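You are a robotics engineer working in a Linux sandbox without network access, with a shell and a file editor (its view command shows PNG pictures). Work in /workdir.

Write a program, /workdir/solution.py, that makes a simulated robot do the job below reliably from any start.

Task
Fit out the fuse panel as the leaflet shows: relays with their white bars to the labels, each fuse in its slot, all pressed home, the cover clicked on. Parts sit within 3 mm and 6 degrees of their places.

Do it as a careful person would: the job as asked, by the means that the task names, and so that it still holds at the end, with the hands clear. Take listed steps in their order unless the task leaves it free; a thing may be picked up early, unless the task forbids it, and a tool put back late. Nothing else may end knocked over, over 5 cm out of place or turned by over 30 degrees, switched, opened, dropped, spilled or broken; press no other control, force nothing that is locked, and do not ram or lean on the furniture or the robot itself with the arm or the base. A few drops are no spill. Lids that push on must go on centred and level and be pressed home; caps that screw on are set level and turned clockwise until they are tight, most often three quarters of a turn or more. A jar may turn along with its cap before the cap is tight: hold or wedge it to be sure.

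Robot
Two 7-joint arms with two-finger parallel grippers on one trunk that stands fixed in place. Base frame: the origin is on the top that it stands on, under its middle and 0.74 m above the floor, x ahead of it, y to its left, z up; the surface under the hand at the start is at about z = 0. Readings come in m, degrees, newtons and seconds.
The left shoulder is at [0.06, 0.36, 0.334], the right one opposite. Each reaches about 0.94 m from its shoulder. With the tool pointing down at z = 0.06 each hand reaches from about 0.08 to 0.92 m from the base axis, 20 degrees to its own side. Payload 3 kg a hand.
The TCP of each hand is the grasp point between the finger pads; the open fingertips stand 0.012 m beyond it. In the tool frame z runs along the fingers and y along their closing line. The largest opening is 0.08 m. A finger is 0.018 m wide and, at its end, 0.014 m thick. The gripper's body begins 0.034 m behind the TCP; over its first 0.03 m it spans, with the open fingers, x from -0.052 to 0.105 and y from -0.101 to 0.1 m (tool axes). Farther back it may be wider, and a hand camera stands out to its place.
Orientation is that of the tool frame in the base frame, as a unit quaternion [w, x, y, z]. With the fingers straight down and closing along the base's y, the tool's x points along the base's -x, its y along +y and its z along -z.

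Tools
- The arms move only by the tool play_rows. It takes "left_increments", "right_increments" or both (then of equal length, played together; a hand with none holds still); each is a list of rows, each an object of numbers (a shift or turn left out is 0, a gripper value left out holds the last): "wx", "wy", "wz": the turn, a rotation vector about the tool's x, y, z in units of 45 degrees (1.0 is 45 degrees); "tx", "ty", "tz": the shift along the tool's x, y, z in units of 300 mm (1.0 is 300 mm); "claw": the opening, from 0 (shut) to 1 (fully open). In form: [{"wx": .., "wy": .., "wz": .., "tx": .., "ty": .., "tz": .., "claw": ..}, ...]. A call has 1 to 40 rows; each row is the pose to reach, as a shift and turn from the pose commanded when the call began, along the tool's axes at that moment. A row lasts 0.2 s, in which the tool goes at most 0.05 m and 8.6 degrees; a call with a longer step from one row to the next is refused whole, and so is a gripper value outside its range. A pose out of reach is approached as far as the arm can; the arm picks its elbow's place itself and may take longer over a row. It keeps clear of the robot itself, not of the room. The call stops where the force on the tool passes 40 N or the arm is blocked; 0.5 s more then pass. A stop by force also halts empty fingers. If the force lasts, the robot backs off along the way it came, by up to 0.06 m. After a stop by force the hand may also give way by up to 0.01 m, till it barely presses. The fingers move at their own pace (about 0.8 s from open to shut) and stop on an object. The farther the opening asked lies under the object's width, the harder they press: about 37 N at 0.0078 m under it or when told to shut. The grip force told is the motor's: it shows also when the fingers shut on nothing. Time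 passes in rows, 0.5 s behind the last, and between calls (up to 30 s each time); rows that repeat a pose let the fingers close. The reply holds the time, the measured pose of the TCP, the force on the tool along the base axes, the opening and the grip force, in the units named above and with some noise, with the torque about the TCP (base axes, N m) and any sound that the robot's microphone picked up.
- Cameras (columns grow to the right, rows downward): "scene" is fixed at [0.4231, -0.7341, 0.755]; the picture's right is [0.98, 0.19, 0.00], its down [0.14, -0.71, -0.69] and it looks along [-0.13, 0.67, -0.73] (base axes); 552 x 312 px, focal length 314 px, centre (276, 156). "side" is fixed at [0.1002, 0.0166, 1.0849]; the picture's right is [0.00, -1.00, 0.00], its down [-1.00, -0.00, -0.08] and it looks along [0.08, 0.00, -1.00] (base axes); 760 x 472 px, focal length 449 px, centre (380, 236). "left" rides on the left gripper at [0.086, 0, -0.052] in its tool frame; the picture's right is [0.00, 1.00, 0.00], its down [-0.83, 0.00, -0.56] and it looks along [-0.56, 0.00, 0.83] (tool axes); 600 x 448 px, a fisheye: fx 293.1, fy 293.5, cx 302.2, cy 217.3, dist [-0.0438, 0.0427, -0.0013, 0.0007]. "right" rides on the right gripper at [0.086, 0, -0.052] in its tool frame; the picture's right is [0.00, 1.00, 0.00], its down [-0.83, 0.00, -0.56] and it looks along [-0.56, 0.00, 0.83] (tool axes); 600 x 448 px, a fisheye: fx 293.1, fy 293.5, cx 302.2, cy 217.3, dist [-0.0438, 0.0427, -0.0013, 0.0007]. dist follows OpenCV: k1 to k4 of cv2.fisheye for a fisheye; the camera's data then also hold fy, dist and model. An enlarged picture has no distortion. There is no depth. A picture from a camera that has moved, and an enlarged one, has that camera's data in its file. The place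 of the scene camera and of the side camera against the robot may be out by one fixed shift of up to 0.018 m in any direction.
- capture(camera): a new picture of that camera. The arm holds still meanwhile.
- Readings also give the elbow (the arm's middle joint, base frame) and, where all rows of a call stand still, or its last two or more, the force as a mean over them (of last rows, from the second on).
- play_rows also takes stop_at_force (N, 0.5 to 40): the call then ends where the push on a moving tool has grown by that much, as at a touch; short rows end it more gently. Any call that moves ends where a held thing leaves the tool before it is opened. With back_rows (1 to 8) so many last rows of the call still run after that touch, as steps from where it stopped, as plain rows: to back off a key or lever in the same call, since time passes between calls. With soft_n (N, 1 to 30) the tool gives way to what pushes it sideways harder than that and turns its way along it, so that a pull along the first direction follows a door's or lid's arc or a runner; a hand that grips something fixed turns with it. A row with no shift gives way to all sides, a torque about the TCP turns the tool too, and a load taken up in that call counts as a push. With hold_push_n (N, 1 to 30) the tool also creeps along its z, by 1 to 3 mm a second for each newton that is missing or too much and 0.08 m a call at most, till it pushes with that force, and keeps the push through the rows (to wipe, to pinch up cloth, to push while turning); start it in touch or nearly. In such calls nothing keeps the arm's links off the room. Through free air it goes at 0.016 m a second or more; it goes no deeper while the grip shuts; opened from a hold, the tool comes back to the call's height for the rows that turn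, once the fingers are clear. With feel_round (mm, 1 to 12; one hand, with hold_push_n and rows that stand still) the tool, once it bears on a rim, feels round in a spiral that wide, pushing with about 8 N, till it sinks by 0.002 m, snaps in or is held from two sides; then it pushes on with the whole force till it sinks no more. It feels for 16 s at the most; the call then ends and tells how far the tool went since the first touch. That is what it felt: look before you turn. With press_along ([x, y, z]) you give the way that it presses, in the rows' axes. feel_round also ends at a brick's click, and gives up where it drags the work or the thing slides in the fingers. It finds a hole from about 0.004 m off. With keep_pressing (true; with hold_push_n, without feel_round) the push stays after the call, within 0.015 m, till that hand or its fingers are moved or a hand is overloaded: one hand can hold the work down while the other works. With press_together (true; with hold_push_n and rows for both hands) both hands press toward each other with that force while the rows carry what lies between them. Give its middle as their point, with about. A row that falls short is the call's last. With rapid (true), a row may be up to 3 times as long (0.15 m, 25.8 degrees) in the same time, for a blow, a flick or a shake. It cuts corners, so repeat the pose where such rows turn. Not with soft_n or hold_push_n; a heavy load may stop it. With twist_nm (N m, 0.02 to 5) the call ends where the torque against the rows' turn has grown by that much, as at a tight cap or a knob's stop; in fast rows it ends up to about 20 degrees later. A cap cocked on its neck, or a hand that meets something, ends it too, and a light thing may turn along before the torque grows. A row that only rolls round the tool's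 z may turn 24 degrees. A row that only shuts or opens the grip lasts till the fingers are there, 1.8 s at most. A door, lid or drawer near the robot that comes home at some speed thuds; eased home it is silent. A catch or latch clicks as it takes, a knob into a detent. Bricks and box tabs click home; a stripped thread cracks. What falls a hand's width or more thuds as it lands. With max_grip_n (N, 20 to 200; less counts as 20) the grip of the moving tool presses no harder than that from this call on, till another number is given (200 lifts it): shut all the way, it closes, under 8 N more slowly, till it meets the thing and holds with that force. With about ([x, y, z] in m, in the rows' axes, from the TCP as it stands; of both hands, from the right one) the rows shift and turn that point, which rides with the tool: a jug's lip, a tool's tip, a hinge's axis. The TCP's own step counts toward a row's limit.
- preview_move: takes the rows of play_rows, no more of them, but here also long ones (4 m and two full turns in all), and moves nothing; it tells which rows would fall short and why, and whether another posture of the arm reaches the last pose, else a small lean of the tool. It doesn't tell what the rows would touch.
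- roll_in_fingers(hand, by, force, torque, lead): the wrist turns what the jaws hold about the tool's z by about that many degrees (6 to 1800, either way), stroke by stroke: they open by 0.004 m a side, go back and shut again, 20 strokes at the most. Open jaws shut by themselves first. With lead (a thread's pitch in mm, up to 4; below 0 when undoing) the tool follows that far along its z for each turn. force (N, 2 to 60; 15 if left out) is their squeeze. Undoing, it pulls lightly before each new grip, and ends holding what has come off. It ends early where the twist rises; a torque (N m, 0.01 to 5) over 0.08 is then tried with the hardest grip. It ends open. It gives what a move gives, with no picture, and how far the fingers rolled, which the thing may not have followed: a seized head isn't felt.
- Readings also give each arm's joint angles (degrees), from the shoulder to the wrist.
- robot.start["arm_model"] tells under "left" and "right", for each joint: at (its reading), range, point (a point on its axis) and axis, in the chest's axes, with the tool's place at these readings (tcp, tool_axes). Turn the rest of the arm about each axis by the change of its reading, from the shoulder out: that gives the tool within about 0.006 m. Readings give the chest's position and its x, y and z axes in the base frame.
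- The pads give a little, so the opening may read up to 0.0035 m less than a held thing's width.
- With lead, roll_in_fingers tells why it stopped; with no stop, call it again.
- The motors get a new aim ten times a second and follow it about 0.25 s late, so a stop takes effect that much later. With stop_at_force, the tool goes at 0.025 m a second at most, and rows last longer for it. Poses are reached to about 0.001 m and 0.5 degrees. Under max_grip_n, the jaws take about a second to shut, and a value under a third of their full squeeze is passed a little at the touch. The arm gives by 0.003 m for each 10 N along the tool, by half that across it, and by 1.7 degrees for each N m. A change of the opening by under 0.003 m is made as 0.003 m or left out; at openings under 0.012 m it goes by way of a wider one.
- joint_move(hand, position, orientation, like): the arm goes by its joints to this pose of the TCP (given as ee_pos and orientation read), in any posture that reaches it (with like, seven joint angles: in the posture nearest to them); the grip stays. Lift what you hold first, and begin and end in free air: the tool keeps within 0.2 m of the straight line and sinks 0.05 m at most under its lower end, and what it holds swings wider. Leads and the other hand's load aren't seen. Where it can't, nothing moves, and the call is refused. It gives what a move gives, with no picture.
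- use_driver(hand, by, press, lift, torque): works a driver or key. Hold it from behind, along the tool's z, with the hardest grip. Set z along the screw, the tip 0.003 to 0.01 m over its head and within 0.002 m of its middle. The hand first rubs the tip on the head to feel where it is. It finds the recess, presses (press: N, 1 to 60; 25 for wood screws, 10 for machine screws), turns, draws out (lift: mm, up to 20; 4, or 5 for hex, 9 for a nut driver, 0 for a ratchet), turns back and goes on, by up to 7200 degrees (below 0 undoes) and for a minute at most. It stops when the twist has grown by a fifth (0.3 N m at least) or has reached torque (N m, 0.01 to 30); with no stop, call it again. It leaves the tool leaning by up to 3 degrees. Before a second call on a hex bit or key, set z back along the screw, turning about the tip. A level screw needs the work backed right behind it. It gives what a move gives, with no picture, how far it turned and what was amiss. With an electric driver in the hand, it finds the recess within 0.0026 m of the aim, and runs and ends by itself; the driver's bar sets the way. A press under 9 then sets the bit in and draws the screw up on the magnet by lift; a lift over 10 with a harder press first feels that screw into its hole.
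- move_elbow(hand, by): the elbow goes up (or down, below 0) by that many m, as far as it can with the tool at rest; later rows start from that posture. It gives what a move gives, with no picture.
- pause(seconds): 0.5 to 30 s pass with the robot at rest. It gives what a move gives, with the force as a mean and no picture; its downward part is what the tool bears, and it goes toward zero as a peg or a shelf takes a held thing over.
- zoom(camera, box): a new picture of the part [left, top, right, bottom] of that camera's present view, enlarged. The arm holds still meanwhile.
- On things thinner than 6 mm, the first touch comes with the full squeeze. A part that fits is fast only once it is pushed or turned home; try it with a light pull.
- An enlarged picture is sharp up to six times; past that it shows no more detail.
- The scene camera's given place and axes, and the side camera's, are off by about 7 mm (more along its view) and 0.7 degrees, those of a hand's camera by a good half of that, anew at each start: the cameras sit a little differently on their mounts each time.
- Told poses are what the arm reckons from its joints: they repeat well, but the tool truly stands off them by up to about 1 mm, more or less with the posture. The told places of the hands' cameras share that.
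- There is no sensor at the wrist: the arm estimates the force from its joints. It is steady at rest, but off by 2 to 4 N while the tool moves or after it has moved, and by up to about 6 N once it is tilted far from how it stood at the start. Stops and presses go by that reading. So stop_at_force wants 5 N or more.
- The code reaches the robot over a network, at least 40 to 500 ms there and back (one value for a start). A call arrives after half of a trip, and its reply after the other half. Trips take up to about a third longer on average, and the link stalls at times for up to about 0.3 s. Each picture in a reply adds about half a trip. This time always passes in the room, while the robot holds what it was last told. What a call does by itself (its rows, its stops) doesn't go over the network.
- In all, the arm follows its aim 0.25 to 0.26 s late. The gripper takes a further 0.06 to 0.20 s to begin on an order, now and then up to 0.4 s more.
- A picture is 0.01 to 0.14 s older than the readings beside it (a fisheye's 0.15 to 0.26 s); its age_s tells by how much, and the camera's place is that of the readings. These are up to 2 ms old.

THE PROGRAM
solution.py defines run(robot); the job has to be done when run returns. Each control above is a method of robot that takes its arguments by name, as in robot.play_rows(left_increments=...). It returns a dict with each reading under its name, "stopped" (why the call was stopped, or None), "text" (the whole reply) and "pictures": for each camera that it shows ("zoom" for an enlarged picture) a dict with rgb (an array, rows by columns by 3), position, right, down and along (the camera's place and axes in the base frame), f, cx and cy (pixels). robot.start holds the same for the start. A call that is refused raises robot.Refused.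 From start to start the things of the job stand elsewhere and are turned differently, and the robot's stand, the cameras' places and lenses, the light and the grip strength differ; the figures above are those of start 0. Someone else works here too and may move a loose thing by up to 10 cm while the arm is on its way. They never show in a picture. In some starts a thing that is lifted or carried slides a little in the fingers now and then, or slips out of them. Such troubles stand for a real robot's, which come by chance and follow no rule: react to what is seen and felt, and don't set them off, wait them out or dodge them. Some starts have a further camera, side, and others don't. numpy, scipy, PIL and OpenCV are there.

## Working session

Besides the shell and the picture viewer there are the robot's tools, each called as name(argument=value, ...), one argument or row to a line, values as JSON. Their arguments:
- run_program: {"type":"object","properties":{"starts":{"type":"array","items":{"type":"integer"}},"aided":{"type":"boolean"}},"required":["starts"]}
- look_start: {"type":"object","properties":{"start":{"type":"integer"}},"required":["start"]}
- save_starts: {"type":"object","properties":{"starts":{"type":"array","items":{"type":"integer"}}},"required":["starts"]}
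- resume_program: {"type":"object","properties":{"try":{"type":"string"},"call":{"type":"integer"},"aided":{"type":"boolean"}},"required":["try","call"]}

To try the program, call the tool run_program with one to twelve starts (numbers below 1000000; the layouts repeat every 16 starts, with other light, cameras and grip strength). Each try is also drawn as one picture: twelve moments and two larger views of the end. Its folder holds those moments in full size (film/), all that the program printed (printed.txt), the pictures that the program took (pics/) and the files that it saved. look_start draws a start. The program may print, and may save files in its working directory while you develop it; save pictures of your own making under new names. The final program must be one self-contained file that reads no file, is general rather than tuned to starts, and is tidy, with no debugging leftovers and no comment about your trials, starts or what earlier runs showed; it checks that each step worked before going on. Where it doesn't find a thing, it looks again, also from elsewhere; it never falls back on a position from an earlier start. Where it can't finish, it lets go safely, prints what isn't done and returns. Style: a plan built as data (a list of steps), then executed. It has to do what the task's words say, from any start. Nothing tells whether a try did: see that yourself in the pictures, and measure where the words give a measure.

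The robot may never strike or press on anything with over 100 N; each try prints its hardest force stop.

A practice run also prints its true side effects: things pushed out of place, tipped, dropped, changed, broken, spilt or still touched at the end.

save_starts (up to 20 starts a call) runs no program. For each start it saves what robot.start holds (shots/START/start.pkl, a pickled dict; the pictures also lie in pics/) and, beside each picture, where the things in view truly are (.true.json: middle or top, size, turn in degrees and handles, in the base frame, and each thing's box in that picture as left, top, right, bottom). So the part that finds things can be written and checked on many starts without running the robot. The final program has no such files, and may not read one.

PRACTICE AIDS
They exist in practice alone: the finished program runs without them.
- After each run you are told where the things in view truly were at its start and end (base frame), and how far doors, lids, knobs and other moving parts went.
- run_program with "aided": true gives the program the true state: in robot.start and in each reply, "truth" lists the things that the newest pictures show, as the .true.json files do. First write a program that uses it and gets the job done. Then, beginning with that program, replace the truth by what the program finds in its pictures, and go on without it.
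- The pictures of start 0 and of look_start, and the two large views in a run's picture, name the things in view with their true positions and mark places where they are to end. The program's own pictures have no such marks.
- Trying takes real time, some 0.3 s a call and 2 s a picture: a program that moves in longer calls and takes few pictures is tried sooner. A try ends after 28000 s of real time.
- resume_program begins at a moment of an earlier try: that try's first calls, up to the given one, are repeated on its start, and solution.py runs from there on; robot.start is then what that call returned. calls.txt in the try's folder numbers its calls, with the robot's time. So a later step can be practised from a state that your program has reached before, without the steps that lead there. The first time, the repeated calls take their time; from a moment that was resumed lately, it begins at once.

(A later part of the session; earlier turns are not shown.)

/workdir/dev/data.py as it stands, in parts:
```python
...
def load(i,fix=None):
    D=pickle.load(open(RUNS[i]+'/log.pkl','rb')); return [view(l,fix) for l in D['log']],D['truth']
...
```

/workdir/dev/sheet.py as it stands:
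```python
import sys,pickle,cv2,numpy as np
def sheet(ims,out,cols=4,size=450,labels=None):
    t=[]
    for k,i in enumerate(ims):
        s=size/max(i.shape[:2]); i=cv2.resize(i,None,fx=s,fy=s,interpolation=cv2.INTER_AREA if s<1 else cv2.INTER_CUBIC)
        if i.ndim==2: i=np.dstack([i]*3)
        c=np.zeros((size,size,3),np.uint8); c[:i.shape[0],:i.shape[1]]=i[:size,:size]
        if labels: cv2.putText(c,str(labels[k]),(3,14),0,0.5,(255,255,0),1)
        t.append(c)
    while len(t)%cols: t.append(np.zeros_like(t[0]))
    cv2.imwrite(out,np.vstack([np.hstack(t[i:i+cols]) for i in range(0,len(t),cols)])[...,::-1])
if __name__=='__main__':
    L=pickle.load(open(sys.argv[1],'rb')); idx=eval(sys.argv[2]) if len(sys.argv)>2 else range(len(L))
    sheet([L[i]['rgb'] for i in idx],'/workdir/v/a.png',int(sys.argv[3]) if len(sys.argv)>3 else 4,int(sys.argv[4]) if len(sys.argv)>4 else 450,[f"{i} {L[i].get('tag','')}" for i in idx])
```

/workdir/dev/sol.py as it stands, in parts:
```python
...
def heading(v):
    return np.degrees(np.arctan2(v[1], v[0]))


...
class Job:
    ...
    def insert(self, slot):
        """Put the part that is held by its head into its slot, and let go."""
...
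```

run_program(
  starts=[3,5],
)

```text
start 3: the program ran to its end; ended at 768 s after 466 calls; force stops 1, the hardest at 40 N; side effects: fb fuse6 is still touched; picture: runs/012_start3/film.png
truly, at the start (base frame, m): blue fuse middle [0.191, -0.047, 0.004], turned -92.0 degrees; green fuse middle [0.44, -0.263, 0.004], turned 15.0 degrees; yellow fuse middle [0.486, -0.047, 0.004], turned -7.0 degrees; red fuse middle [0.307, 0.138, 0.004], turned -100.0 degrees; orange fuse middle [0.5, 0.031, 0.004], turned -179.0 degrees; yellow fuse middle [0.518, -0.156, 0.004], turned -168.0 degrees; blue fuse middle [0.199, -0.139, 0.004], turned 152.0 degrees; green fuse middle [0.452, -0.152, 0.004], turned -160.0 degrees; grey relay middle [0.135, 0.101, 0.014], turned 39.0 degrees; grey relay middle [0.489, 0.103, 0.014], turned 85.0 degrees; brown relay middle [0.44, -0.207, 0.014], turned 162.0 degrees; clear fuse panel cover middle [0.35, -0.561, 0.03], turned 118.0 degrees; fuse panel leaflet middle [0.658, -0.268, 0.133], turned -89.0 degrees; dirty paper filter middle [0.415, 0.41, 0.028], turned -90.0 degrees; green scrap tray middle [0.32, 0.275, 0.018], turned -90.0 degrees; wooden fuse holder middle [0.335, -0.02, 0.009], turned -90.0 degrees
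truly, at the end (base frame, m): blue fuse middle [0.288, -0.189, 0.038], turned -90.0 degrees; green fuse middle [0.288, -0.213, 0.038], turned 90.0 degrees; yellow fuse middle [0.288, -0.305, 0.038], turned 90.0 degrees; red fuse middle [0.288, -0.259, 0.038], turned 90.0 degrees; orange fuse middle [0.288, -0.281, 0.039], turned 90.0 degrees; yellow fuse middle [0.288, -0.236, 0.038], turned 90.0 degrees; blue fuse middle [0.199, -0.138, 0.099], turned -32.0 degrees; green fuse middle [0.452, -0.152, 0.004], turned -160.0 degrees; grey relay middle [0.341, -0.21, 0.042], turned -90.0 degrees; grey relay middle [0.341, -0.27, 0.042], turned -90.0 degrees; brown relay middle [0.341, -0.329, 0.042], turned -90.0 degrees; clear fuse panel cover middle [0.35, -0.561, 0.03], turned 118.0 degrees; wooden fuse holder middle [0.335, -0.02, 0.009], turned -90.0 degrees; red filter cover middle [0.28, 0.42, 0.052], turned -90.0 degrees; new paper filter middle [0.285, 0.7, 0.028], turned -90.0 degrees; dirty paper filter middle [0.415, 0.41, 0.028], turned -90.0 degrees
.6 #60 panel (0.96, [0.29 -0.43 -0.11 -0.04 0.05 0.00])
 616.2  settle [-0.24 0.60 -0.10]
 619.2  entry (0.003403, [1.00 -0.30 4.10], None)
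 621.5  push ([0.10 -1.10 0.90], -0.0001028, nap
stops so far: 1, the hardest at 40 N
stopped in row 9 (left hand): the force on the tool passed its limit at 40 N (the readings are from after the stop); the commanded pose is now the measured one)
 625.0  seated True
 626.0  step fit the orange fuse
 626.0  direct (orange, fuse, right, 0.39, 0.03)
 637.6 #61 hover (0.9, [-3.20 0.12 1.10 -0.38 -0.15 0.02])
 644.2  picked (right, 0.0282, 0.029)
 651.2 #62 in_hand (0.89, [0.23 2.08 1.52 -0.21 0.35 0.21])
 656.9 #63 taker ((0.91), [-1.14 -0.91 -0.91 0.65 0.44 -0.57], 0.01091)
 660.8  took (0.0282, [3.60 -0.50 -0.90], [-0.90 0.00 0.60])
 673.1 #64 in_hand (0.9, [0.76 -1.67 -1.70 1.17 -0.18 0.14])
 673.1 #65 panel (0.96, [0.52 -0.22 0.05 -0.03 0.08 -0.04])
 675.8  settle [-0.37 0.20 0.36]
 678.6  entry (0.003615, [0.70 0.80 3.30], None)
 681.2  push ([-0.90 3.10 18.30], -0.0009152, out the tool's z of: [30.0, -200.0]
chest position: [0.0, -0.0001, 0.334]
chest axes: [[1.0, 0.0, 0.0002], [0.0, 1.0, -0.0002], [-0.0002, 0.0002, 1.0]]
heard: snap
stops so far: 1, the hardest at 40 N)
 685.6  seated True
 686.6  step fit the yellow fuse
 686.6  direct (yellow, fuse, right, 0.42, 0.03)
 697.0 #66 hover (0.79, [-0.49 -0.13 -0.54 -0.14 0.06 -0.03])
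 703.1  picked (right, 0.0282, 0.02901)
 710.1 #67 in_hand (0.88, [0.26 1.83 1.48 -0.22 0.32 0.10])
 715.9 #68 taker ((0.96), [-1.26 -2.09 -1.68 1.13 -0.13 -0.29], 0.01138)
 720.2  took (0.0282, [3.20 0.50 -0.20], [-2.10 -0.60 2.10])
 733.1 #69 in_hand (0.92, [0.83 -1.34 -0.94 0.62 0.06 0.01])
 733.1 #70 panel (0.96, [0.43 -0.52 0.04 -0.08 0.15 -0.04])
 735.8  settle [-0.02 0.34 -0.33]
 738.9  entry (0.00364, [1.70 -0.50 2.80], None)
 741.5  push ([-2.30 9.70 18.50], 6.041e-05, out the tool's z of: [30.0, -200.0]
chest position: [-0.0001, 0.0, 0.334]
chest axes: [[1.0, 0.0, 0.0002], [0.0, 1.0, -0.0002], [-0.0002, 0.0002, 1.0]]
heard: snap
stops so far: 1, the hardest at 40 N)
 745.6  seated True
 746.7  step fit the blue fuse
 746.7  direct (blue, fuse, right, 0.85, 0.03)
 757.8 #71 hover (0.89, [-0.59 0.17 0.32 -0.37 0.11 -0.08])
 763.6  picked (right, 0.0282, 0.029)
fit the blue fuse: no way for the right arm
fit the blue fuse: no way for the right arm
fit the blue fuse: no way for the right arm
Not done: fit the blue fuse; fit the green fuse; put the cover on; clear the hands
real 1063

start 5: the program ran to its end; ended at 6355 s after 4187 calls; force stops 1, the hardest at 40 N; side effects: none; picture: runs/012_start5/film.png
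truly, at the start (base frame, m): blue fuse middle [0.353, 0.003, 0.004], turned -88.0 degrees; green fuse middle [0.089, 0.101, 0.004], turned -24.0 degrees; yellow fuse middle [0.213, 0.253, 0.004], turned -179.0 degrees; red fuse middle [0.397, -0.086, 0.004], turned -102.0 degrees; orange fuse middle [0.49, -0.129, 0.004], turned 6.0 degrees; yellow fuse middle [0.165, -0.151, 0.004], turned 168.0 degrees; blue fuse middle [0.49, 0.048, 0.004], turned 104.0 degrees; green fuse middle [0.488, 0.123, 0.004], turned -101.0 degrees; grey relay middle [0.402, -0.015, 0.014], turned -89.0 degrees; grey relay middle [0.177, -0.094, 0.014], turned -8.0 degrees; brown relay middle [0.173, -0.004, 0.014], turned 118.0 degrees; clear fuse panel cover middle [0.279, -0.355, 0.03], turned 2.0 degrees; fuse panel leaflet middle [0.652, -0.152, 0.133], turned -82.0 degrees; wooden fuse holder middle [0.335, 0.13, 0.009], turned -90.0 degrees
truly, at the end (base frame, m): blue fuse middle [0.288, -0.04, 0.038], turned -90.0 degrees; green fuse middle [0.089, 0.101, 0.004], turned -24.0 degrees; yellow fuse middle [0.213, 0.253, 0.004], turned -179.0 degrees; red fuse middle [0.288, -0.109, 0.038], turned 90.0 degrees; orange fuse middle [0.288, -0.132, 0.038], turned 90.0 degrees; yellow fuse middle [0.288, -0.086, 0.038], turned 90.0 degrees; blue fuse middle [0.279, 0.124, 0.022], turned -152.0 degrees; green fuse middle [0.288, -0.063, 0.038], turned 90.0 degrees; grey relay middle [0.341, -0.12, 0.042], turned -90.0 degrees; grey relay middle [0.341, -0.06, 0.042], turned -90.0 degrees; brown relay middle [0.341, -0.18, 0.042], turned -90.0 degrees; clear fuse panel cover middle [0.279, -0.355, 0.03], turned 2.0 degrees; red filter cover middle [0.28, 0.57, 0.052], turned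 -90.0 degrees; fuse panel leaflet middle [0.652, -0.152, 0.133], turned -82.0 degrees; dirty paper filter middle [0.415, 0.56, 0.028], turned -90.0 degrees; green scrap tray middle [0.32, 0.425, 0.018], turned -90.0 degrees
range, fuse, right, 1.4, 1.39)
6178.1 #626 hover (0.94, [0.13 -0.02 0.44 -0.02 0.03 0.05])
6184.1  picked (right, 0.0282, 0.02902)
6193.8 #627 identify ((0.94, fuse))
6193.8  restage (orange, fuse, right, 1.57, 1.56)
6197.0 #628 hover (0.94, [0.21 -0.03 -0.25 0.02 -0.02 0.09])
6203.1  picked (right, 0.0282, 0.02901)
6212.7 #629 identify ((0.94, fuse))
6212.7  restage (orange, fuse, right, 1.58, 1.58)
6216.1 #630 hover (0.95, [0.27 -0.02 -0.06 0.07 0.03 0.11])
6222.2  picked (right, 0.0282, 0.02903)
6231.9 #631 identify ((0.94, fuse))
6231.9  restage (orange, fuse, right, 1.45, 1.44)
6235.1 #632 hover (0.94, [0.16 0.01 0.09 -0.05 0.00 0.09])
6241.3  picked (right, 0.0282, 0.02902)
6250.8 #633 identify ((0.94, fuse))
6250.8  restage (orange, fuse, right, 1.54, 1.53)
6253.9 #634 hover (0.95, [0.24 -0.01 -0.31 0.18 -0.03 0.07])
6260.2  picked (right, 0.0282, 0.02902)
6269.9 #635 identify ((0.94, fuse))
6269.9  restage (orange, fuse, right, 1.4, 1.4)
6273.1 #636 hover (0.94, [0.07 0.06 0.25 0.08 0.01 0.09])
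6279.4  picked (right, 0.0282, 0.02903)
6288.7 #637 identify ((0.94, fuse))
6288.7  direct (orange, fuse, right, 1.73, 1.19)
6295.7 #638 hover (0.89, [-0.90 0.20 -0.85 -0.19 0.14 -0.17])
6301.8  picked (right, 0.0282, 0.02904)
6308.2 #639 in_hand (0.89, [0.51 0.12 1.15 -0.57 -0.39 -0.16])
6314.4 #640 taker ((0.81), [-0.39 -1.09 -1.76 0.29 -0.05 0.15], 0.01215)
6318.8  took (0.0282, [-0.50 1.50 1.50], [-1.90 -0.50 -0.50])
6330.6 #641 in_hand (0.84, [-0.50 -0.15 1.06 -0.21 0.01 -0.13])
6330.6 #642 panel (0.97, [0.25 0.16 0.17 -0.03 0.10 -0.02])
6333.4  settle [0.03 0.15 0.11]
6335.4  entry (0.00301, [-2.60 -0.50 2.70], stopped in row 6 (left hand): the force on the tool changed by as much as was asked; the commanded pose now lies on the row's line, as far along as the tool got)
6338.3  push ([-7.00 9.50 28.50], 0.00109, ut the tool's z of: [40.0, -360.0]
chest position: [-0.0002, -0.0, 0.334]
chest axes: [[1.0, 0.0, 0.0003], [0.0, 1.0, -0.0001], [-0.0003, 0.0001, 1.0]]
heard: snap
stops so far: 1, the hardest at 40 N)
6342.6  seated True
6343.7  step fit the yellow fuse
6343.7  direct (yellow, fuse, right, 0.33, 0.03)
fit the yellow fuse: no way for the right arm
6351.5  direct (yellow, fuse, right, 0.4, 0.03)
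fit the yellow fuse: no way for the right arm
6351.5  direct (yellow, fuse, right, 0.4, 0.03)
fit the yellow fuse: no way for the right arm
Not done: fit the yellow fuse; fit the blue fuse; fit the green fuse; put the cover on; clear the hands
real 6554
```

```bash
cd /workdir; grep -v '^chest\|^stops so\|^heard' runs/012_start3/printed.txt | cut -c1-170 | head -150
```

```text
   0.0  step draw the hands back
   4.4  step find the large things
  75.5 #0 identify ((0.97, fuse), (0.41, relay))
  75.5 #1 identify ((0.38, fuse), (0.84, relay))
  75.5 #2 identify ((0.93, fuse), (0.26, relay))
  75.5 #3 identify ((0.94, fuse), (0.32, relay))
  83.6 #4 identify ((0.95, fuse), (0.45, relay))
  87.5 #5 identify ((0.95, fuse), (0.47, relay))
  91.0 #6 identify ((0.94, fuse), (0.42, relay))
 101.5 #7 identify ((0.95, fuse), (0.43, relay))
 101.5 #8 identify ((0.49, fuse), (0.86, relay))
 101.5 #9 identify ((0.92, fuse), (0.24, relay))
 108.1 #10 identify ((0.23, relay), (0.27, relay))
 115.4 #11 identify ((0.9, relay))
 121.5 #12 identify ((0.82, relay))
 121.5  step find the parts
 121.5  step clear the panel's edge
 121.5  step fit the grey relay
 121.5  direct (grey, relay, right, 0.46, 0.03)
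 133.7 #13 hover (0.76, [-0.19 0.21 -3.34 0.87 -0.09 -0.17])
 139.7  picked (right, 0, 0.02788)
fit the grey relay: the grey relay has left the right hand
 161.6 #14 identify ((0.17, relay), (0.24, relay))
 172.9 #15 identify ((0.88, relay))
 172.9  direct (grey, relay, right, 0.46, 0.03)
 183.2 #16 hover (0.77, [1.19 0.02 -3.18 0.98 0.25 0.23])
 189.1  picked (right, 0.0275, 0.02791)
 196.9 #17 in_hand (0.87, [0.27 1.61 1.99 -0.35 -0.16 -0.13])
 203.5 #18 taker ((0.91, 0.77, 0.74, 0.75), [-1.27 -1.08 -1.27 -0.78 0.14 -0.07], 0.01079)
 207.7  took (0.0272, [1.40 0.90 2.20], [-0.50 2.40 -1.30])
 221.1 #19 in_hand (0.74, [-1.01 -0.87 0.30 2.39 0.48 0.11])
 221.1 #20 panel (0.97, [-0.35 -0.20 -0.17 -0.06 0.08 -0.08])
 223.8  settle [-0.29 0.58 -0.20]
 226.8  entry (0.002809, [2.90 0.50 6.40], None)
 228.0 #21 in_hand (0.71, [-0.06 -0.29 -0.28 -0.05 0.19 -0.27])
 228.0 #22 panel (0.97, [-0.18 -0.32 -0.23 -0.05 0.09 -0.09])
 230.7  settle [-0.00 0.65 0.03]
 233.5  entry (0.003157, [-0.20 0.10 3.90], None)
 236.1  push ([-2.10 7.50 22.30], 0.001143, .629]
left joints allow a turn about the tool's z of: [210.0, -80.0]
 240.3  seated True
 241.3  step fit the grey relay
 241.3  direct (grey, relay, right, 0.53, 0.03)
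 252.3 #23 hover (0.85, [-1.06 -0.01 -2.47 0.28 -0.29 0.03])
 258.2  picked (right, 0.028, 0.02803)
 265.7 #24 in_hand (0.54, [0.17 1.15 2.18 -0.18 0.03 -0.50])
 271.7 #25 taker ((0.85, 0.76, 0.69, 0.71), [-0.28 -1.79 -2.28 0.14 0.34 -0.45], 0.01118)
 275.7  took (0.0272, [1.20 0.20 1.00], [-0.50 0.30 1.90])
 289.4 #26 in_hand (0.75, [-0.97 -0.33 -0.27 -0.20 -0.23 0.01])
 289.4 #27 panel (0.97, [-0.05 -0.35 -0.12 -0.08 0.06 -0.04])
 292.0  settle [-0.39 -0.48 0.15]
 294.9  entry (0.003205, [1.00 0.00 3.00], None)
 297.5  push ([-2.50 8.00 19.20], 9.496e-05, 179]
left joints allow a turn about the tool's z of: [210.0, -130.0]
 301.1  seated True
 302.1  step fit the brown relay
 302.1  direct (brown, relay, right, 0.5, 0.06)
 311.7 #28 hover (0.93, [-0.50 -0.13 -0.54 0.81 -0.08 0.38])
 317.9  picked (right, 0.0272, 0.02796)
 325.7 #29 in_hand (0.89, [0.61 1.20 1.52 -0.01 0.35 0.28])
 332.3 #30 taker ((0.89, 0.74, 0.72, 0.67), [-1.40 -1.15 -1.87 0.29 0.45 -0.29], 0.0112)
 336.8  took (0.0274, [3.80 0.40 0.00], [-2.10 0.50 1.40])
 350.4 #31 in_hand (0.86, [-0.99 -1.46 -0.38 -1.20 -0.24 0.39])
 350.4 #32 panel (0.97, [-0.02 -0.37 -0.17 -0.01 -0.02 0.00])
 353.1  settle [0.50 -0.27 -0.24]
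 356.0  entry (0.002822, [0.30 1.60 5.10], None)
 357.2 #33 in_hand (0.73, [-0.20 -0.26 -0.47 3.88 -0.09 -0.16])
 357.2 #34 panel (0.97, [-0.05 -0.35 -0.26 -0.05 -0.07 0.03])
 359.9  settle [0.20 0.21 0.12]
 362.8  entry (0.003033, [-0.50 3.50 4.20], None)
 365.4  push ([-4.30 9.80 19.80], 0.001567, 27, -0.2449, 0.6271]
left joints allow a turn about the tool's z of: [210.0, -150.0]
 369.0  seated False
 370.0  step fit the blue fuse
 370.0  direct (blue, fuse, right, 0.43, 0.03)
 382.1 #35 hover (0.88, [0.67 0.13 0.23 0.01 -0.00 0.06])
 388.2  picked (right, 0.0282, 0.029)
 394.2 #36 in_hand (0.9, [0.17 2.21 0.51 -0.20 -0.03 0.07])
 401.1 #37 taker ((0.9), [-1.43 -2.07 -1.87 1.28 -0.07 -0.07], 0.01162)
 404.8  took (0.0282, [3.70 -0.30 1.20], [-2.20 0.00 2.90])
 416.7 #38 in_hand (0.84, [-1.20 -1.50 -1.03 1.28 0.28 -0.23])
 416.7 #39 panel (0.93, [-0.45 -0.37 0.11 0.02 0.12 -0.05])
 419.4  settle [0.16 -0.23 0.14]
 422.5  entry (0.003978, [1.90 -1.80 0.90], None)
 425.1  push ([-2.20 3.50 18.90], -0.0008775, , 0.629]
left joints allow a turn about the tool's z of: [220.0, -140.0]
 428.9  seated True
 429.9  step fit the green fuse
 429.9  direct (green, fuse, right, 0.58, 0.03)
 440.4 #40 hover (0.69, [-0.13 0.35 -0.93 -0.64 0.36 -0.04])
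 446.3  picked (right, 0.0282, 0.02901)
 452.4 #41 in_hand (0.91, [-0.22 1.35 1.56 -0.57 -0.50 0.06])
 458.7 #42 taker ((0.94), [-1.37 -1.98 -2.10 0.18 -0.22 -0.05], 0.01138)
 462.5  took (0.0285, [1.80 1.20 1.10], [-0.80 1.00 1.80])
 478.5 #43 in_hand (0.9, [0.87 -0.40 -0.22 0.26 0.19 0.13])
 478.5 #44 panel (0.96, [0.09 -0.31 0.04 -0.03 0.03 -0.03])
 481.2  settle [0.13 0.19 0.07]
 483.0  entry (0.00347, [0.90 0.60 5.00], None)
 485.6  push ([-2.10 10.30 22.40], -0.0003701, .624]
left joints allow a turn about the tool's z of: [40.0, -350.0]
 490.0  seated True
 491.0  step fit the yellow fuse
 491.0  direct (yellow, fuse, right, 0.3, 0.03)
 501.3 #45 hover (0.89, [-0.81 -0.04 -0.07 -0.14 0.12 0.07])
 507.3  picked (right, 0.0282, 0.02902)
 513.6 #46 in_hand (0.88, [-0.05 0.98 0.85 -0.60 0.45 -0.03])
 519.6 #47 taker ((0.85), [-1.64 -1.93 -2.04 0.28 -0.15 -0.16], 0.01211)
 523.7  took (0.0282, [4.90 0.30 0.80], [-2.20 0.50 3.50])
 535.2 #48 in_hand (0.91, [0.81 1.38 1.35 -0.26 -0.12 -0.08])
 535.2 #49 panel (0.97, [0.32 -0.36 -0.12 0.00 0.04 -0.03])
 538.0  settle [-0.33 -0.38 -0.43]
 541.0  entry (0.001934, [1.90 -1.00 1.50], stopped in row 6 (left hand): the force on the tool changed by as much as was asked; the commanded pose now lies on the row's 
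 542.2 #50 in_hand (0.94, [0.22 -1.78 -1.66 0.16 0.14 -0.13])
 542.2 #51 panel (0.97, [0.30 -0.37 -0.02 -0.05 0.07 -0.05])
 545.0  settle [-1.01 -0.02 0.02]
 547.8  entry (0.003637, [0.90 0.90 3.70], None)
 550.5  push ([1.10 9.00 22.00], -0.0005374, 5209]
left joints allow a turn about the tool's z of: [40.0, -340.0]
 554.8  seated True
 555.9  step fit the red fuse
 555.9  direct (red, fuse, right, 0.38, 0.03)
 566.3 #52 hover (0.85, [-0.56 0.12 -1.92 -0.86 -0.75 -0.10])
 572.5  picked (right, 0.0282, 0.02902)
 579.6 #53 in_hand (0.91, [0.02 0.74 1.30 -0.90 0.46 -0.13])
 585.0 #54 taker ((0.88), [-1.34 -1.59 -1.29 0.39 -0.12 -0.05], 0.01183)
 589.1  took (0.0283, [5.60 0.40 -0.10], [-2.00 0.40 2.50])
 601.3 #55 in_hand (0.84, [0.53 0.11 0.47 -1.19 -0.49 -0.14])
 601.3 #56 panel (0.96, [0.29 -0.33 0.11 -0.06 0.04 -0.02])
 604.0  settle [-0.10 -0.04 -0.20]
 605.6  entry (0.002801, [1.50 0.60 4.00], None)
 606.9 #57 in_hand (0.86, [0.39 -0.89 -1.02 0.06 -0.20 -0.06])
 606.9 #58 panel (0.96, [0.07 -0.32 -0.10 -0.03 0.03 -0.02])
 609.4  settle [-0.37 -0.32 0.01]
 612.4  entry (0.0009144, [2.30 -0.80 0.70], stopped in row 6 (left hand): the force on the tool changed by as much as was asked; the commanded pose now lies on the row's
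 613.6 #59 in_hand (0.9, [-0.05 0.20 0.28 1.72 0.29 -0.05])
 613.6 #60 panel (0.96, [0.29 -0.43 -0.11 -0.04 0.05 0.00])
 616.2  settle [-0.24 0.60 -0.10]
 619.2  entry (0.003403, [1.00 -0.30 4.10], None)
 621.5  push ([0.10 -1.10 0.90], -0.0001028, nap
stopped in row 9 (left hand): the force on the tool passed its limit at 40 N (the readings are from after the stop); the commanded pose is now the measured one)
 625.0  seated True
 626.0  step fit the orange fuse
 626.0  direct (orange, fuse, right, 0.39, 0.03)
 637.6 #61 hover (0.9, [-3.20 0.12 1.10 -0.38 -0.15 0.02])
 644.2  picked (right, 0.0282, 0.029)
 651.2 #62 in_hand (0.89, [0.23 2.08 1.52 -0.21 0.35 0.21])
 656.9 #63 taker ((0.91), [-1.14 -0.91 -0.91 0.65 0.44 -0.57], 0.01091)
 660.8  took (0.0282, [3.60 -0.50 -0.90], [-0.90 0.00 0.60])
 673.1 #64 in_hand (0.9, [0.76 -1.67 -1.70 1.17 -0.18 0.14])
 673.1 #65 panel (0.96, [0.52 -0.22 0.05 -0.03 0.08 -0.04])
```

View /workdir/runs/012_start3/film.png

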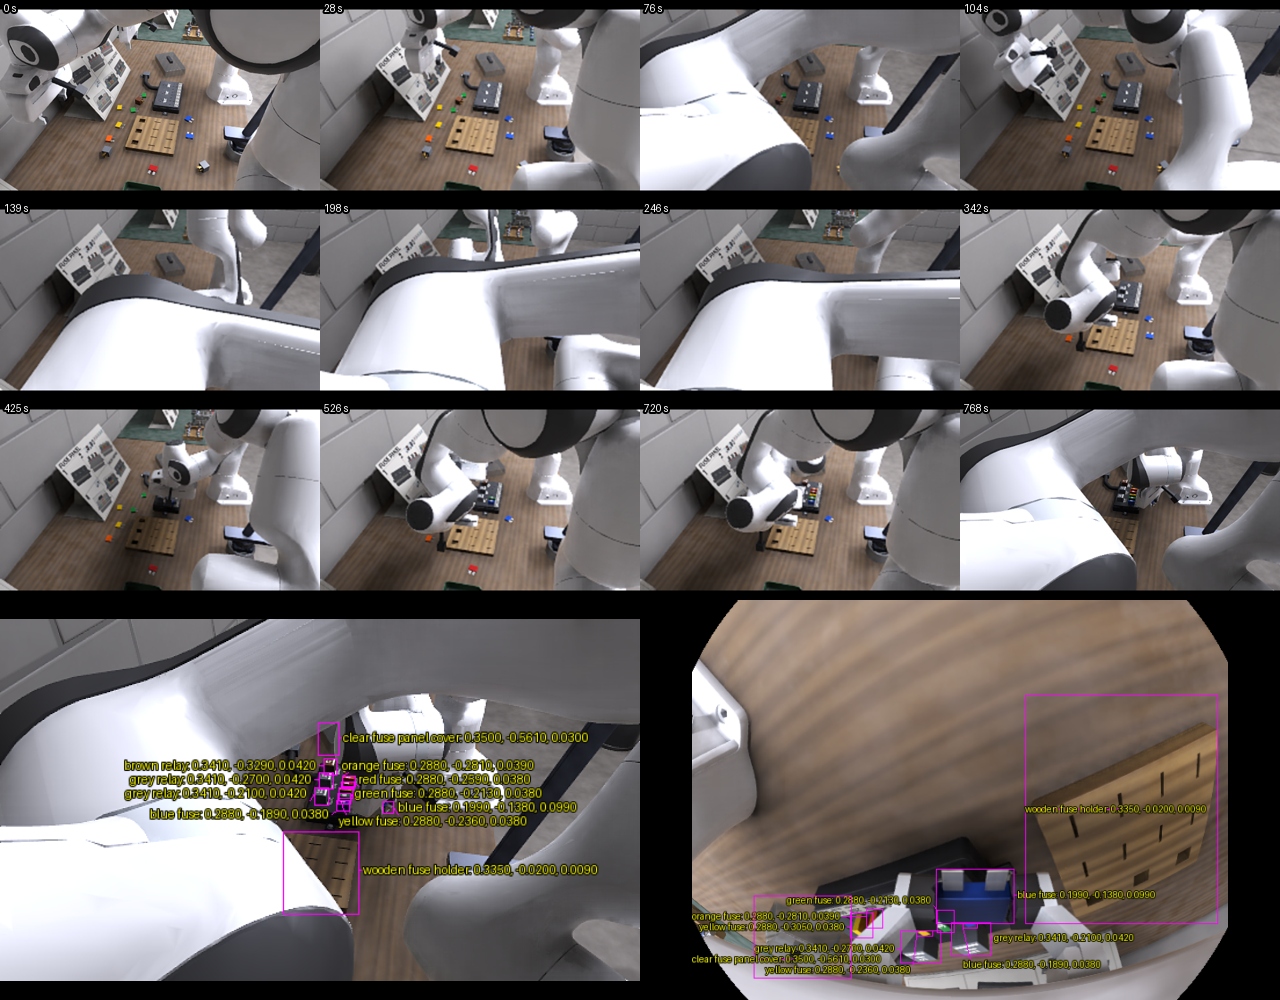

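```bash
cd /workdir && grep -v '^chest\|^stops so\|^heard\|joints allow' runs/012_start5/printed.txt | cut -c1-150 | head -130 | grep -v 'settle\|panel (\|took'; grep -c restage runs/012_start5/printed.txt; grep restage runs/012_start5/printed.txt | cut -c8-30 | uniq -c; python3 - <<'E'
import sys,cv2,glob; sys.path.insert(0,'dev')
from sheet import sheet
r='runs/012_start3/'
fs=[glob.glob(r+'d%03d_*'%k)[0] for k in (1,10,11,12,13,14,15,16,17,18,19,20)]
sheet([cv2.imread(f)[...,::-1] for f in fs],'v/a.png',4,400,[f.split('/')[-1] for f in fs])
E
```

```text
   0.0  step draw the hands back
   5.4  step find the large things
  83.8 #0 identify ((0.91, fuse), (0.24, relay))
  93.6 #1 identify ((0.86, fuse), (0.42, relay))
  97.1 #2 identify ((0.44, fuse), (0.89, relay))
  97.1 #3 identify ((0.87, fuse), (0.35, relay))
 101.9 #4 identify ((0.46, fuse), (0.87, relay))
 101.9 #5 identify ((0.88, fuse), (0.34, relay))
 101.9 #6 identify ((0.88, fuse), (0.4, relay))
 109.2 #7 identify ((0.82, fuse), (0.29, relay))
 116.6 #8 identify ((0.95, fuse), (0.32, relay))
 120.5 #9 identify ((0.95, fuse), (0.46, relay))
 124.5 #10 identify ((0.2, relay), (0.29, relay))
 124.5 #11 identify ((0.33, relay), (0.41, relay))
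 132.6 #12 identify ((0.4, relay), (0.33, relay))
 137.9 #13 identify ((0.36, relay), (0.28, relay))
 145.2 #14 identify ((0.87, relay))
 145.2  step find the parts
 145.2  step clear the panel's edge
 145.2  step fit the grey relay
 145.2  direct (grey, relay, left, 0.77, 0.03)
 159.0 #15 hover (0.75, [1.31 0.34 -0.75 -0.69 0.23 0.11])
 165.2  picked (left, 0.0274, 0.02785)
 172.5 #16 in_hand (0.91, [0.16 0.22 -0.09 -1.05 -0.58 0.10])
 179.2 #17 taker ((0.76, 0.62, 0.63, 0.67), [0.10 -1.87 -1.97 0.30 -0.05 0.41], 0.01276)
 196.6 #18 in_hand (0.91, [0.34 -0.55 1.68 -0.74 0.14 -0.03])
 202.8  entry (0.002672, [-0.90 0.80 0.30], stopped in row 6 (right hand): the force on the tool changed by as much as was asked; the commanded pose n
 204.0 #20 in_hand (0.85, [-0.05 0.31 -0.03 -0.33 0.02 0.01])
 210.3  entry (0.003183, [0.40 0.50 0.40], stopped in row 6 (right hand): the force on the tool changed by as much as was asked; the commanded pose no
 213.2  push ([-3.00 -6.20 28.60], 0.0004171, 0.5121]
 217.1  seated True
 218.1  step fit the grey relay
 218.1  restage (grey, relay, left, 0.68, 0.53)
 230.5 #22 hover (0.85, [0.67 0.48 0.71 -0.12 0.15 -0.44])
 237.4  picked (left, 0.0366, 0.03664)
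 250.2 #23 identify ((0.85, relay))
 250.2  direct (grey, relay, right, 0.51, 0.03)
 261.5 #24 hover (0.83, [0.41 0.07 0.68 0.29 0.15 0.49])
 267.8  picked (right, 0.0272, 0.02796)
 276.6 #25 in_hand (0.88, [0.56 -0.04 -0.34 -0.37 -0.03 0.34])
 284.7 #26 taker ((0.84, 0.67, 0.67, 0.68), [0.17 -0.88 -1.21 0.31 0.54 -0.13], 0.01366)
 301.3 #27 in_hand (0.84, [0.56 -0.08 0.19 -0.94 -0.28 0.17])
 307.3  entry (0.003154, [-2.40 -0.10 0.70], stopped in row 5 (left hand): the force on the tool changed by as much as was asked; the commanded pose n
 310.2  push ([-7.20 9.00 26.90], 0.0009462, 0.6179]
 314.0  seated True
 315.1  step fit the brown relay
 315.1  restage (brown, relay, left, 0.13, 0.03)
 319.5 #29 hover (0.86, [-1.23 0.32 -0.62 -0.36 0.25 0.20])
 325.8  picked (left, 0.0272, 0.02783)
 336.7 #30 identify ((0.85, relay))
 336.7  direct (brown, relay, right, 0.39, 0.03)
 346.8 #31 hover (0.85, [0.40 0.05 0.48 -0.01 -0.11 0.02])
 353.7  picked (right, 0.0281, 0.02785)
 361.2 #32 in_hand (0.86, [0.55 -0.33 -0.52 -0.17 -0.23 0.12])
 368.1 #33 taker ((0.85, 0.7, 0.69, 0.69), [-0.37 -0.30 -1.03 0.34 0.41 -0.05], 0.01359)
 384.7 #34 in_hand (0.83, [0.48 0.42 -0.79 -0.93 -0.02 0.46])
 390.7  entry (0.003403, [-3.40 1.20 4.20], None)
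 393.4  push ([-8.30 11.00 24.80], 0.0003972, 0.6271]
 397.2  seated True
 398.3  step fit the blue fuse
 398.3  restage (blue, fuse, left, 0.91, 0.82)
 402.4 #36 hover (0.94, [0.54 0.02 1.55 0.86 0.06 0.13])
 408.8  picked (left, 0.0282, 0.029)
 424.7 #37 identify ((0.96, fuse))
 424.7  restage (blue, fuse, right, 0.82, 0.54)
 436.9 #38 hover (0.97, [-0.57 0.31 0.02 0.18 -0.23 0.11])
 443.5  picked (right, 0.0326, 0.0335)
 456.2 #39 identify ((0.9, fuse))
 456.2  restage (blue, fuse, left, 1.59, 1.47)
 466.5 #40 hover (0.83, [0.04 -0.04 -0.88 -0.46 0.35 0.03])
 472.9  picked (left, 0.0282, 0.02904)
 482.7 #41 identify ((0.88, fuse))
 482.7  restage (blue, fuse, right, 1.75, 1.56)
 494.4 #42 hover (0.88, [0.48 -0.00 -0.40 -0.34 0.10 0.25])
 500.9  picked (right, 0.0282, 0.02914)
 510.4 #43 identify ((0.89, fuse))
 510.4  restage (blue, fuse, right, 1.44, 1.42)
 514.0 #44 hover (0.97, [-0.10 0.08 1.29 0.31 -0.02 0.02])
 520.2  picked (right, 0.0282, 0.02902)
 533.5 #45 identify ((0.94, fuse))
 533.5  restage (blue, fuse, right, 1.25, 1.23)
 537.1 #46 hover (0.96, [-0.44 0.03 0.48 0.57 0.04 0.04])
 543.5  picked (right, 0.0282, 0.029)
 552.9 #47 identify ((0.94, fuse))
 552.9  restage (blue, fuse, right, 1.34, 1.32)
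 556.1 #48 hover (0.95, [-0.09 -0.07 0.38 -0.01 -0.06 0.02])
 562.3  picked (right, 0.0282, 0.02901)
 571.9 #49 identify ((0.94, fuse))
 571.9  restage (blue, fuse, right, 1.37, 1.35)
 575.6 #50 hover (0.94, [0.04 -0.17 0.24 -0.11 0.14 0.07])
 582.0  picked (right, 0.0282, 0.029)
 591.5 #51 identify ((0.95, fuse))
 591.5  restage (blue, fuse, right, 1.3, 1.28)
 595.1 #52 hover (0.95, [0.12 -0.00 0.24 0.07 0.10 0.13])
 601.6  picked (right, 0.0282, 0.02901)
 611.0 #53 identify ((0.95, fuse))
 611.0  restage (blue, fuse, right, 1.3, 1.28)
 614.3 #54 hover (0.95, [0.27 -0.08 0.23 -0.11 0.02 0.01])
 620.6  picked (right, 0.0282, 0.029)
 630.3 #55 identify ((0.94, fuse))
 630.3  restage (blue, fuse, right, 1.3, 1.28)
 633.8 #56 hover (0.95, [0.49 -0.06 -0.39 -0.04 0.12 -0.00])
 640.0  picked (right, 0.0282, 0.02901)
 649.8 #57 identify ((0.93, fuse))
 649.8  restage (blue, fuse, right, 1.25, 1.23)
 653.3 #58 hover (0.95, [-0.19 -0.04 0.26 0.30 0.00 -0.01])
 659.6  picked (right, 0.0282, 0.02901)
 669.3 #59 identify ((0.93, fuse))
 669.3  restage (blue, fuse, right, 1.29, 1.26)
 673.1 #60 hover (0.96, [-0.14 0.02 0.59 0.10 0.08 0.04])
 679.3  picked (right, 0.0282, 0.029)
 688.9 #61 identify ((0.94, fuse))
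 688.9  direct (blue, fuse, right, 1.72, 1.2)
 696.1 #62 hover (0.88, [0.29 0.04 -0.79 -0.18 0.29 -0.07])
 702.5  picked (right, 0.0282, 0.029)
 708.6 #63 in_hand (0.9, [0.18 0.16 1.42 -1.10 -0.26 0.05])
 714.9 #64 taker ((0.81), [0.05 -1.21 -1.83 0.88 0.09 0.09], 0.01214)
 730.8 #65 in_hand (0.83, [0.34 0.46 0.57 -1.50 0.01 0.09])
293
      1  restage (grey, relay, 
      1  restage (brown, relay,
      1  restage (blue, fuse, l
      1  restage (blue, fuse, r
      1  restage (blue, fuse, l
     10  restage (blue, fuse, r
      1  restage (red, fuse, ri
    277  restage (orange, fuse,
```

View /workdir/v/a.png

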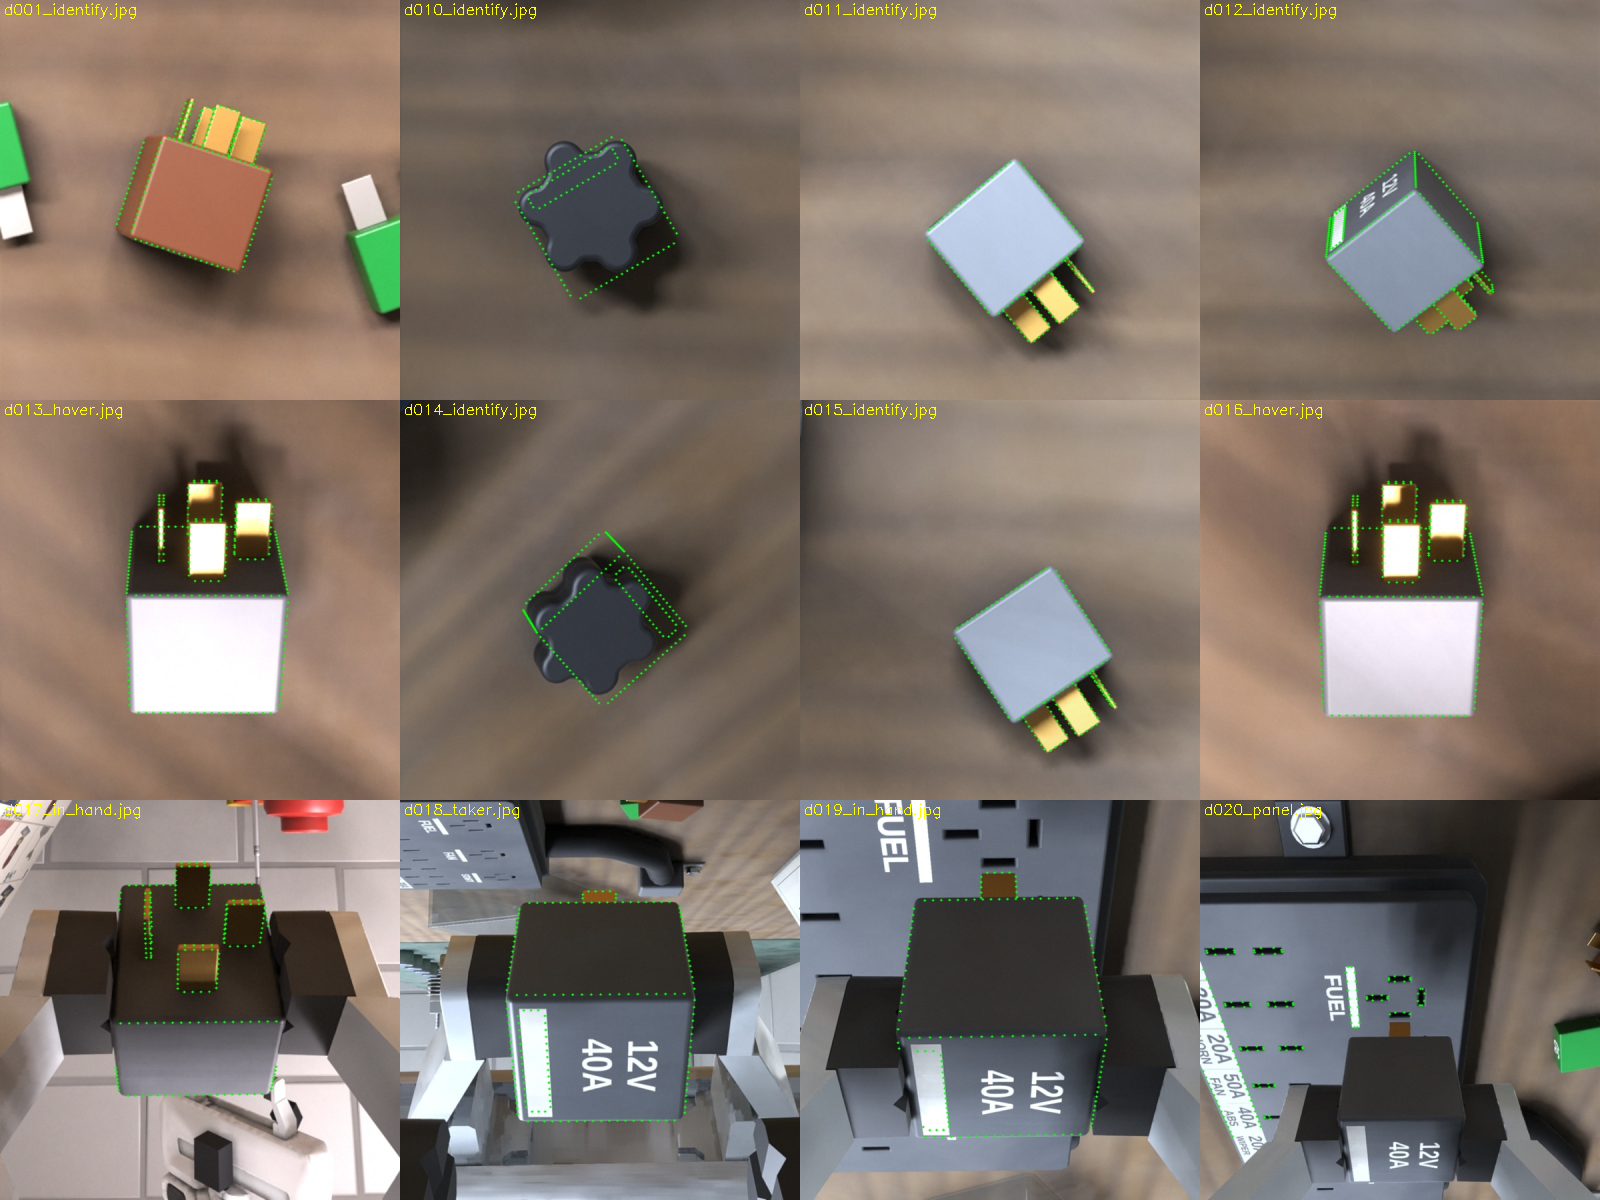

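```bash
cd /workdir && python3 - <<'E'
import sys,cv2,glob,pickle,json,numpy as np; sys.path.insert(0,'dev')
import sol as S
from sheet import sheet
L=pickle.load(open('runs/012_start3/log.pkl','rb'))
for k in (8,10,11,12,13,14,15,16): print(k,L[k]['tag'],np.round(L[k]['pose'][:3,3],4),round(S.heading(L[k]['pose'][:3,2]),1))
for r in ('runs/012_start3/','runs/012_start5/'):
    print([f.split('/')[-1] for f in sorted(glob.glob(r+'pics/*.png'))[:30]])
f=glob.glob('shots/*/pics/*scene*.true.json')[0]
for t in json.load(open(f)) if isinstance(json.load(open(f)),list) else json.load(open(f))['things']:
    if any(w in t['name'] for w in ('relay','cover','holder')) or 'red' in t['name']: print(t)
E
cat dev/world.py
```

```text
8 identify [0.4871 0.0962 0.0139] -94.9
10 identify [0.4158 0.6106 0.024 ] -116.0
11 identify [0.1286 0.096  0.0138] -140.7
12 identify [0.1282 0.0963 0.0142] -140.9
13 hover [0.1309 0.0983 0.014 ] -140.8
14 identify [0.4102 0.6129 0.024 ] -147.0
15 identify [0.0562 0.1043 0.0139] -147.1
16 hover [0.0582 0.1071 0.0139] -147.3
['000_left.png', '000_right.png', '000_scene.png', '000_side.png', '008_left.png', '010_left.png', '014_right.png', '016_right.png', '017_zoom.png', '023_zoom.png', '027_zoom.png', '030_zoom.png', '033_zoom.png', '038_zoom.png', '040_zoom.png', '043_zoom.png', '045_zoom.png', '048_zoom.png', '050_zoom.png', '053_zoom.png', '054_zoom.png', '055_zoom.png', '056_zoom.png', '059_zoom.png', '061_zoom.png', '064_zoom.png', '069_zoom.png', '070_zoom.png', '071_zoom.png', '074_zoom.png']
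['000_left.png', '000_right.png', '000_scene.png', '000_side.png', '008_left.png', '011_left.png', '015_right.png', '017_right.png', '018_zoom.png', '023_zoom.png', '025_zoom.png', '029_zoom.png', '032_zoom.png', '039_zoom.png', '041_zoom.png', '044_zoom.png', '049_zoom.png', '052_zoom.png', '058_zoom.png', '059_zoom.png', '062_zoom.png', '065_zoom.png', '066_zoom.png', '068_zoom.png', '069_zoom.png', '071_zoom.png', '074_zoom.png', '078_zoom.png', '080_zoom.png', '083_zoom.png']
{'name': 'red fuse', 'centre': [0.307, 0.138, 0.004], 'size': [0.009, 0.029, 0.034], 'yaw': -100.0, 'tilt': 90, 'foot_top_z': [0.0, 0.009], 'box': [255, 267, 273, 286]}
{'name': 'grey relay', 'centre': [0.135, 0.101, 0.014], 'size': [0.028, 0.028, 0.037], 'yaw': 39.0, 'tilt': 90, 'foot_top_z': [0.0, 0.028], 'box': [339, 259, 362, 282]}
{'name': 'grey relay', 'centre': [0.489, 0.103, 0.014], 'size': [0.028, 0.028, 0.037], 'yaw': 85.0, 'tilt': 90, 'foot_top_z': [0.0, 0.028], 'box': [175, 235, 194, 256]}
{'name': 'brown relay', 'centre': [0.44, -0.207, 0.014], 'size': [0.028, 0.028, 0.037], 'yaw': 162.0, 'tilt': 90, 'foot_top_z': [0.0, 0.028], 'box': [233, 150, 249, 165]}
{'name': 'clear fuse panel cover', 'centre': [0.35, -0.561, 0.03], 'size': [0.204, 0.12, 0.059], 'yaw': 118.0, 'tilt': 0, 'foot_top_z': [0.0, 0.059], 'box': [267, 73, 320, 117]}
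{'name': 'wooden fuse holder', 'centre': [0.335, -0.02, 0.009], 'size': [0.176, 0.186, 0.018], 'yaw': -90.0, 'tilt': 0, 'foot_top_z': [0.0, 0.018], 'box': [216, 182, 309, 254]}
from data import *
from layouts import layout
MM=0.001
def world(i):
    FIX=pickle.load(open('/workdir/dev/fix.pkl','rb')); OUT=pickle.load(open('/workdir/dev/parts.pkl','rb')); L=layout(i)
    V,T=load(i); parts=[]
    for ii,k,n,sc,so,X,d,dy in OUT:
        if ii==i:
            K=S.FUSE if n=='fuse' else S.RELAY; X=X.copy(); X[:2,3]-=d[:2]/1000; yaw=S.heading(X[:3,2])
            parts.append(S.Part(K,S.shift(X[0,3],X[1,3],K.half[1])@S.turn('z',yaw-90)@S.turn('x',-90),V[k].truth['name'].split()[0]))
    P=S.shift(L['panel'][0],L['panel'][1]-0.001,0.033); H=S.shift(*L['holder'],0.018); lt=L['leaf']; c=L['cover']
    foot=S.shift(*lt['centre'][:2])@S.turn('z',lt['yaw']+90)@S.shift(-0.0965)
    fixed=S.placed(P,S.PANEL_BOXES)+S.placed(H,S.HOLDER.boxes)+S.placed(S.shift(*c['centre'][:2],0.043)@S.turn('z',c['yaw']),S.COVER_BOXES)+S.placed(S.shift(H[0,3]-0.015,H[1,3]+0.295),S.TRAY_BOXES)+[S.box((0,120),(-220,220),(-10,305),foot@S.turn('y',27))]+S.ROBOT_POST+S.ARM_FEET
    full=[b for K,sl in((S.FUSE,S.FUSE_SLOTS),(S.RELAY,S.RELAY_SLOTS)) for s in sl for b in S.placed(P@s@S.shift(z=K.half[2]),[K.body])]
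    return parts,fixed,full,P,H
if __name__=='__main__':
    import time
    for i in range(16):
        parts,fixed,full,P,H=world(i); out=[]; t0=time.time()
        for p in parts:
            oth=[b for q in parts if q is not p for b in q.boxes()]
            d=S.grasps(p,fixed+full+oth,True)
            if d and d[0].cost<1.5: continue
            f=lambda g:'%.1f'%g[0].cost if g else '--'
            a=S.grasps(p,fixed+oth,False)
            out.append(f"{p.colour[:3]}{p.kind.name[0]} d{f(d)} d0{f(S.grasps(p,fixed+oth,True))} any{f(a)} alone{f(S.grasps(p,fixed,False)) if not a or a[0].cost>1.5 else ''} full{f(S.grasps(p,fixed+full+oth,False))}")
        print(i,len(parts),' | '.join(out),'%.1fs'%(time.time()-t0))
```

```bash
cd /workdir && python3 - <<'E'
import sys,cv2,glob,pickle,json,numpy as np; sys.path.insert(0,'dev')
import sol as S
from sheet import sheet
keys=set(); names=set()
for f in glob.glob('shots/*/pics/*.true.json'):
    J=json.load(open(f))
    if not isinstance(J,list): keys|={'TOP:'+k for k in J}; J=J['things']
    for t in J: keys|=set(t); names.add(t['name'])
print(keys,names)
r='runs/012_start3/'
fs=[r+'pics/%03d_zoom.png'%k for k in (17,48,50,53)]+['runs/012_start5/pics/%03d_zoom.png'%k for k in (52,58)]+[glob.glob(r+'d%03d_*'%k)[0] for k in (39,70)]
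sheet([cv2.imread(f)[...,::-1] for f in fs],'v/a.png',4,450,[f.split('/')[-1] for f in fs])
E
ls runs/012_start3/film
```

```text
{'name', 'size', 'TOP:time_s', 'foot_top_z', 'TOP:things', 'yaw', 'box', 'centre', 'tilt'} {'red fuse', 'green fuse', 'brown relay', 'clear fuse panel cover', 'red filter cover', 'fuse panel leaflet', 'blue fuse', 'green scrap tray', 'yellow fuse', 'wooden fuse holder', 'orange fuse', 'dirty paper filter', 'grey relay'}
00_0s.png
01_28s.png
02_76s.png
03_104s.png
04_139s.png
05_198s.png
06_246s.png
07_342s.png
08_425s.png
09_526s.png
10_720s.png
11_768s.png
```

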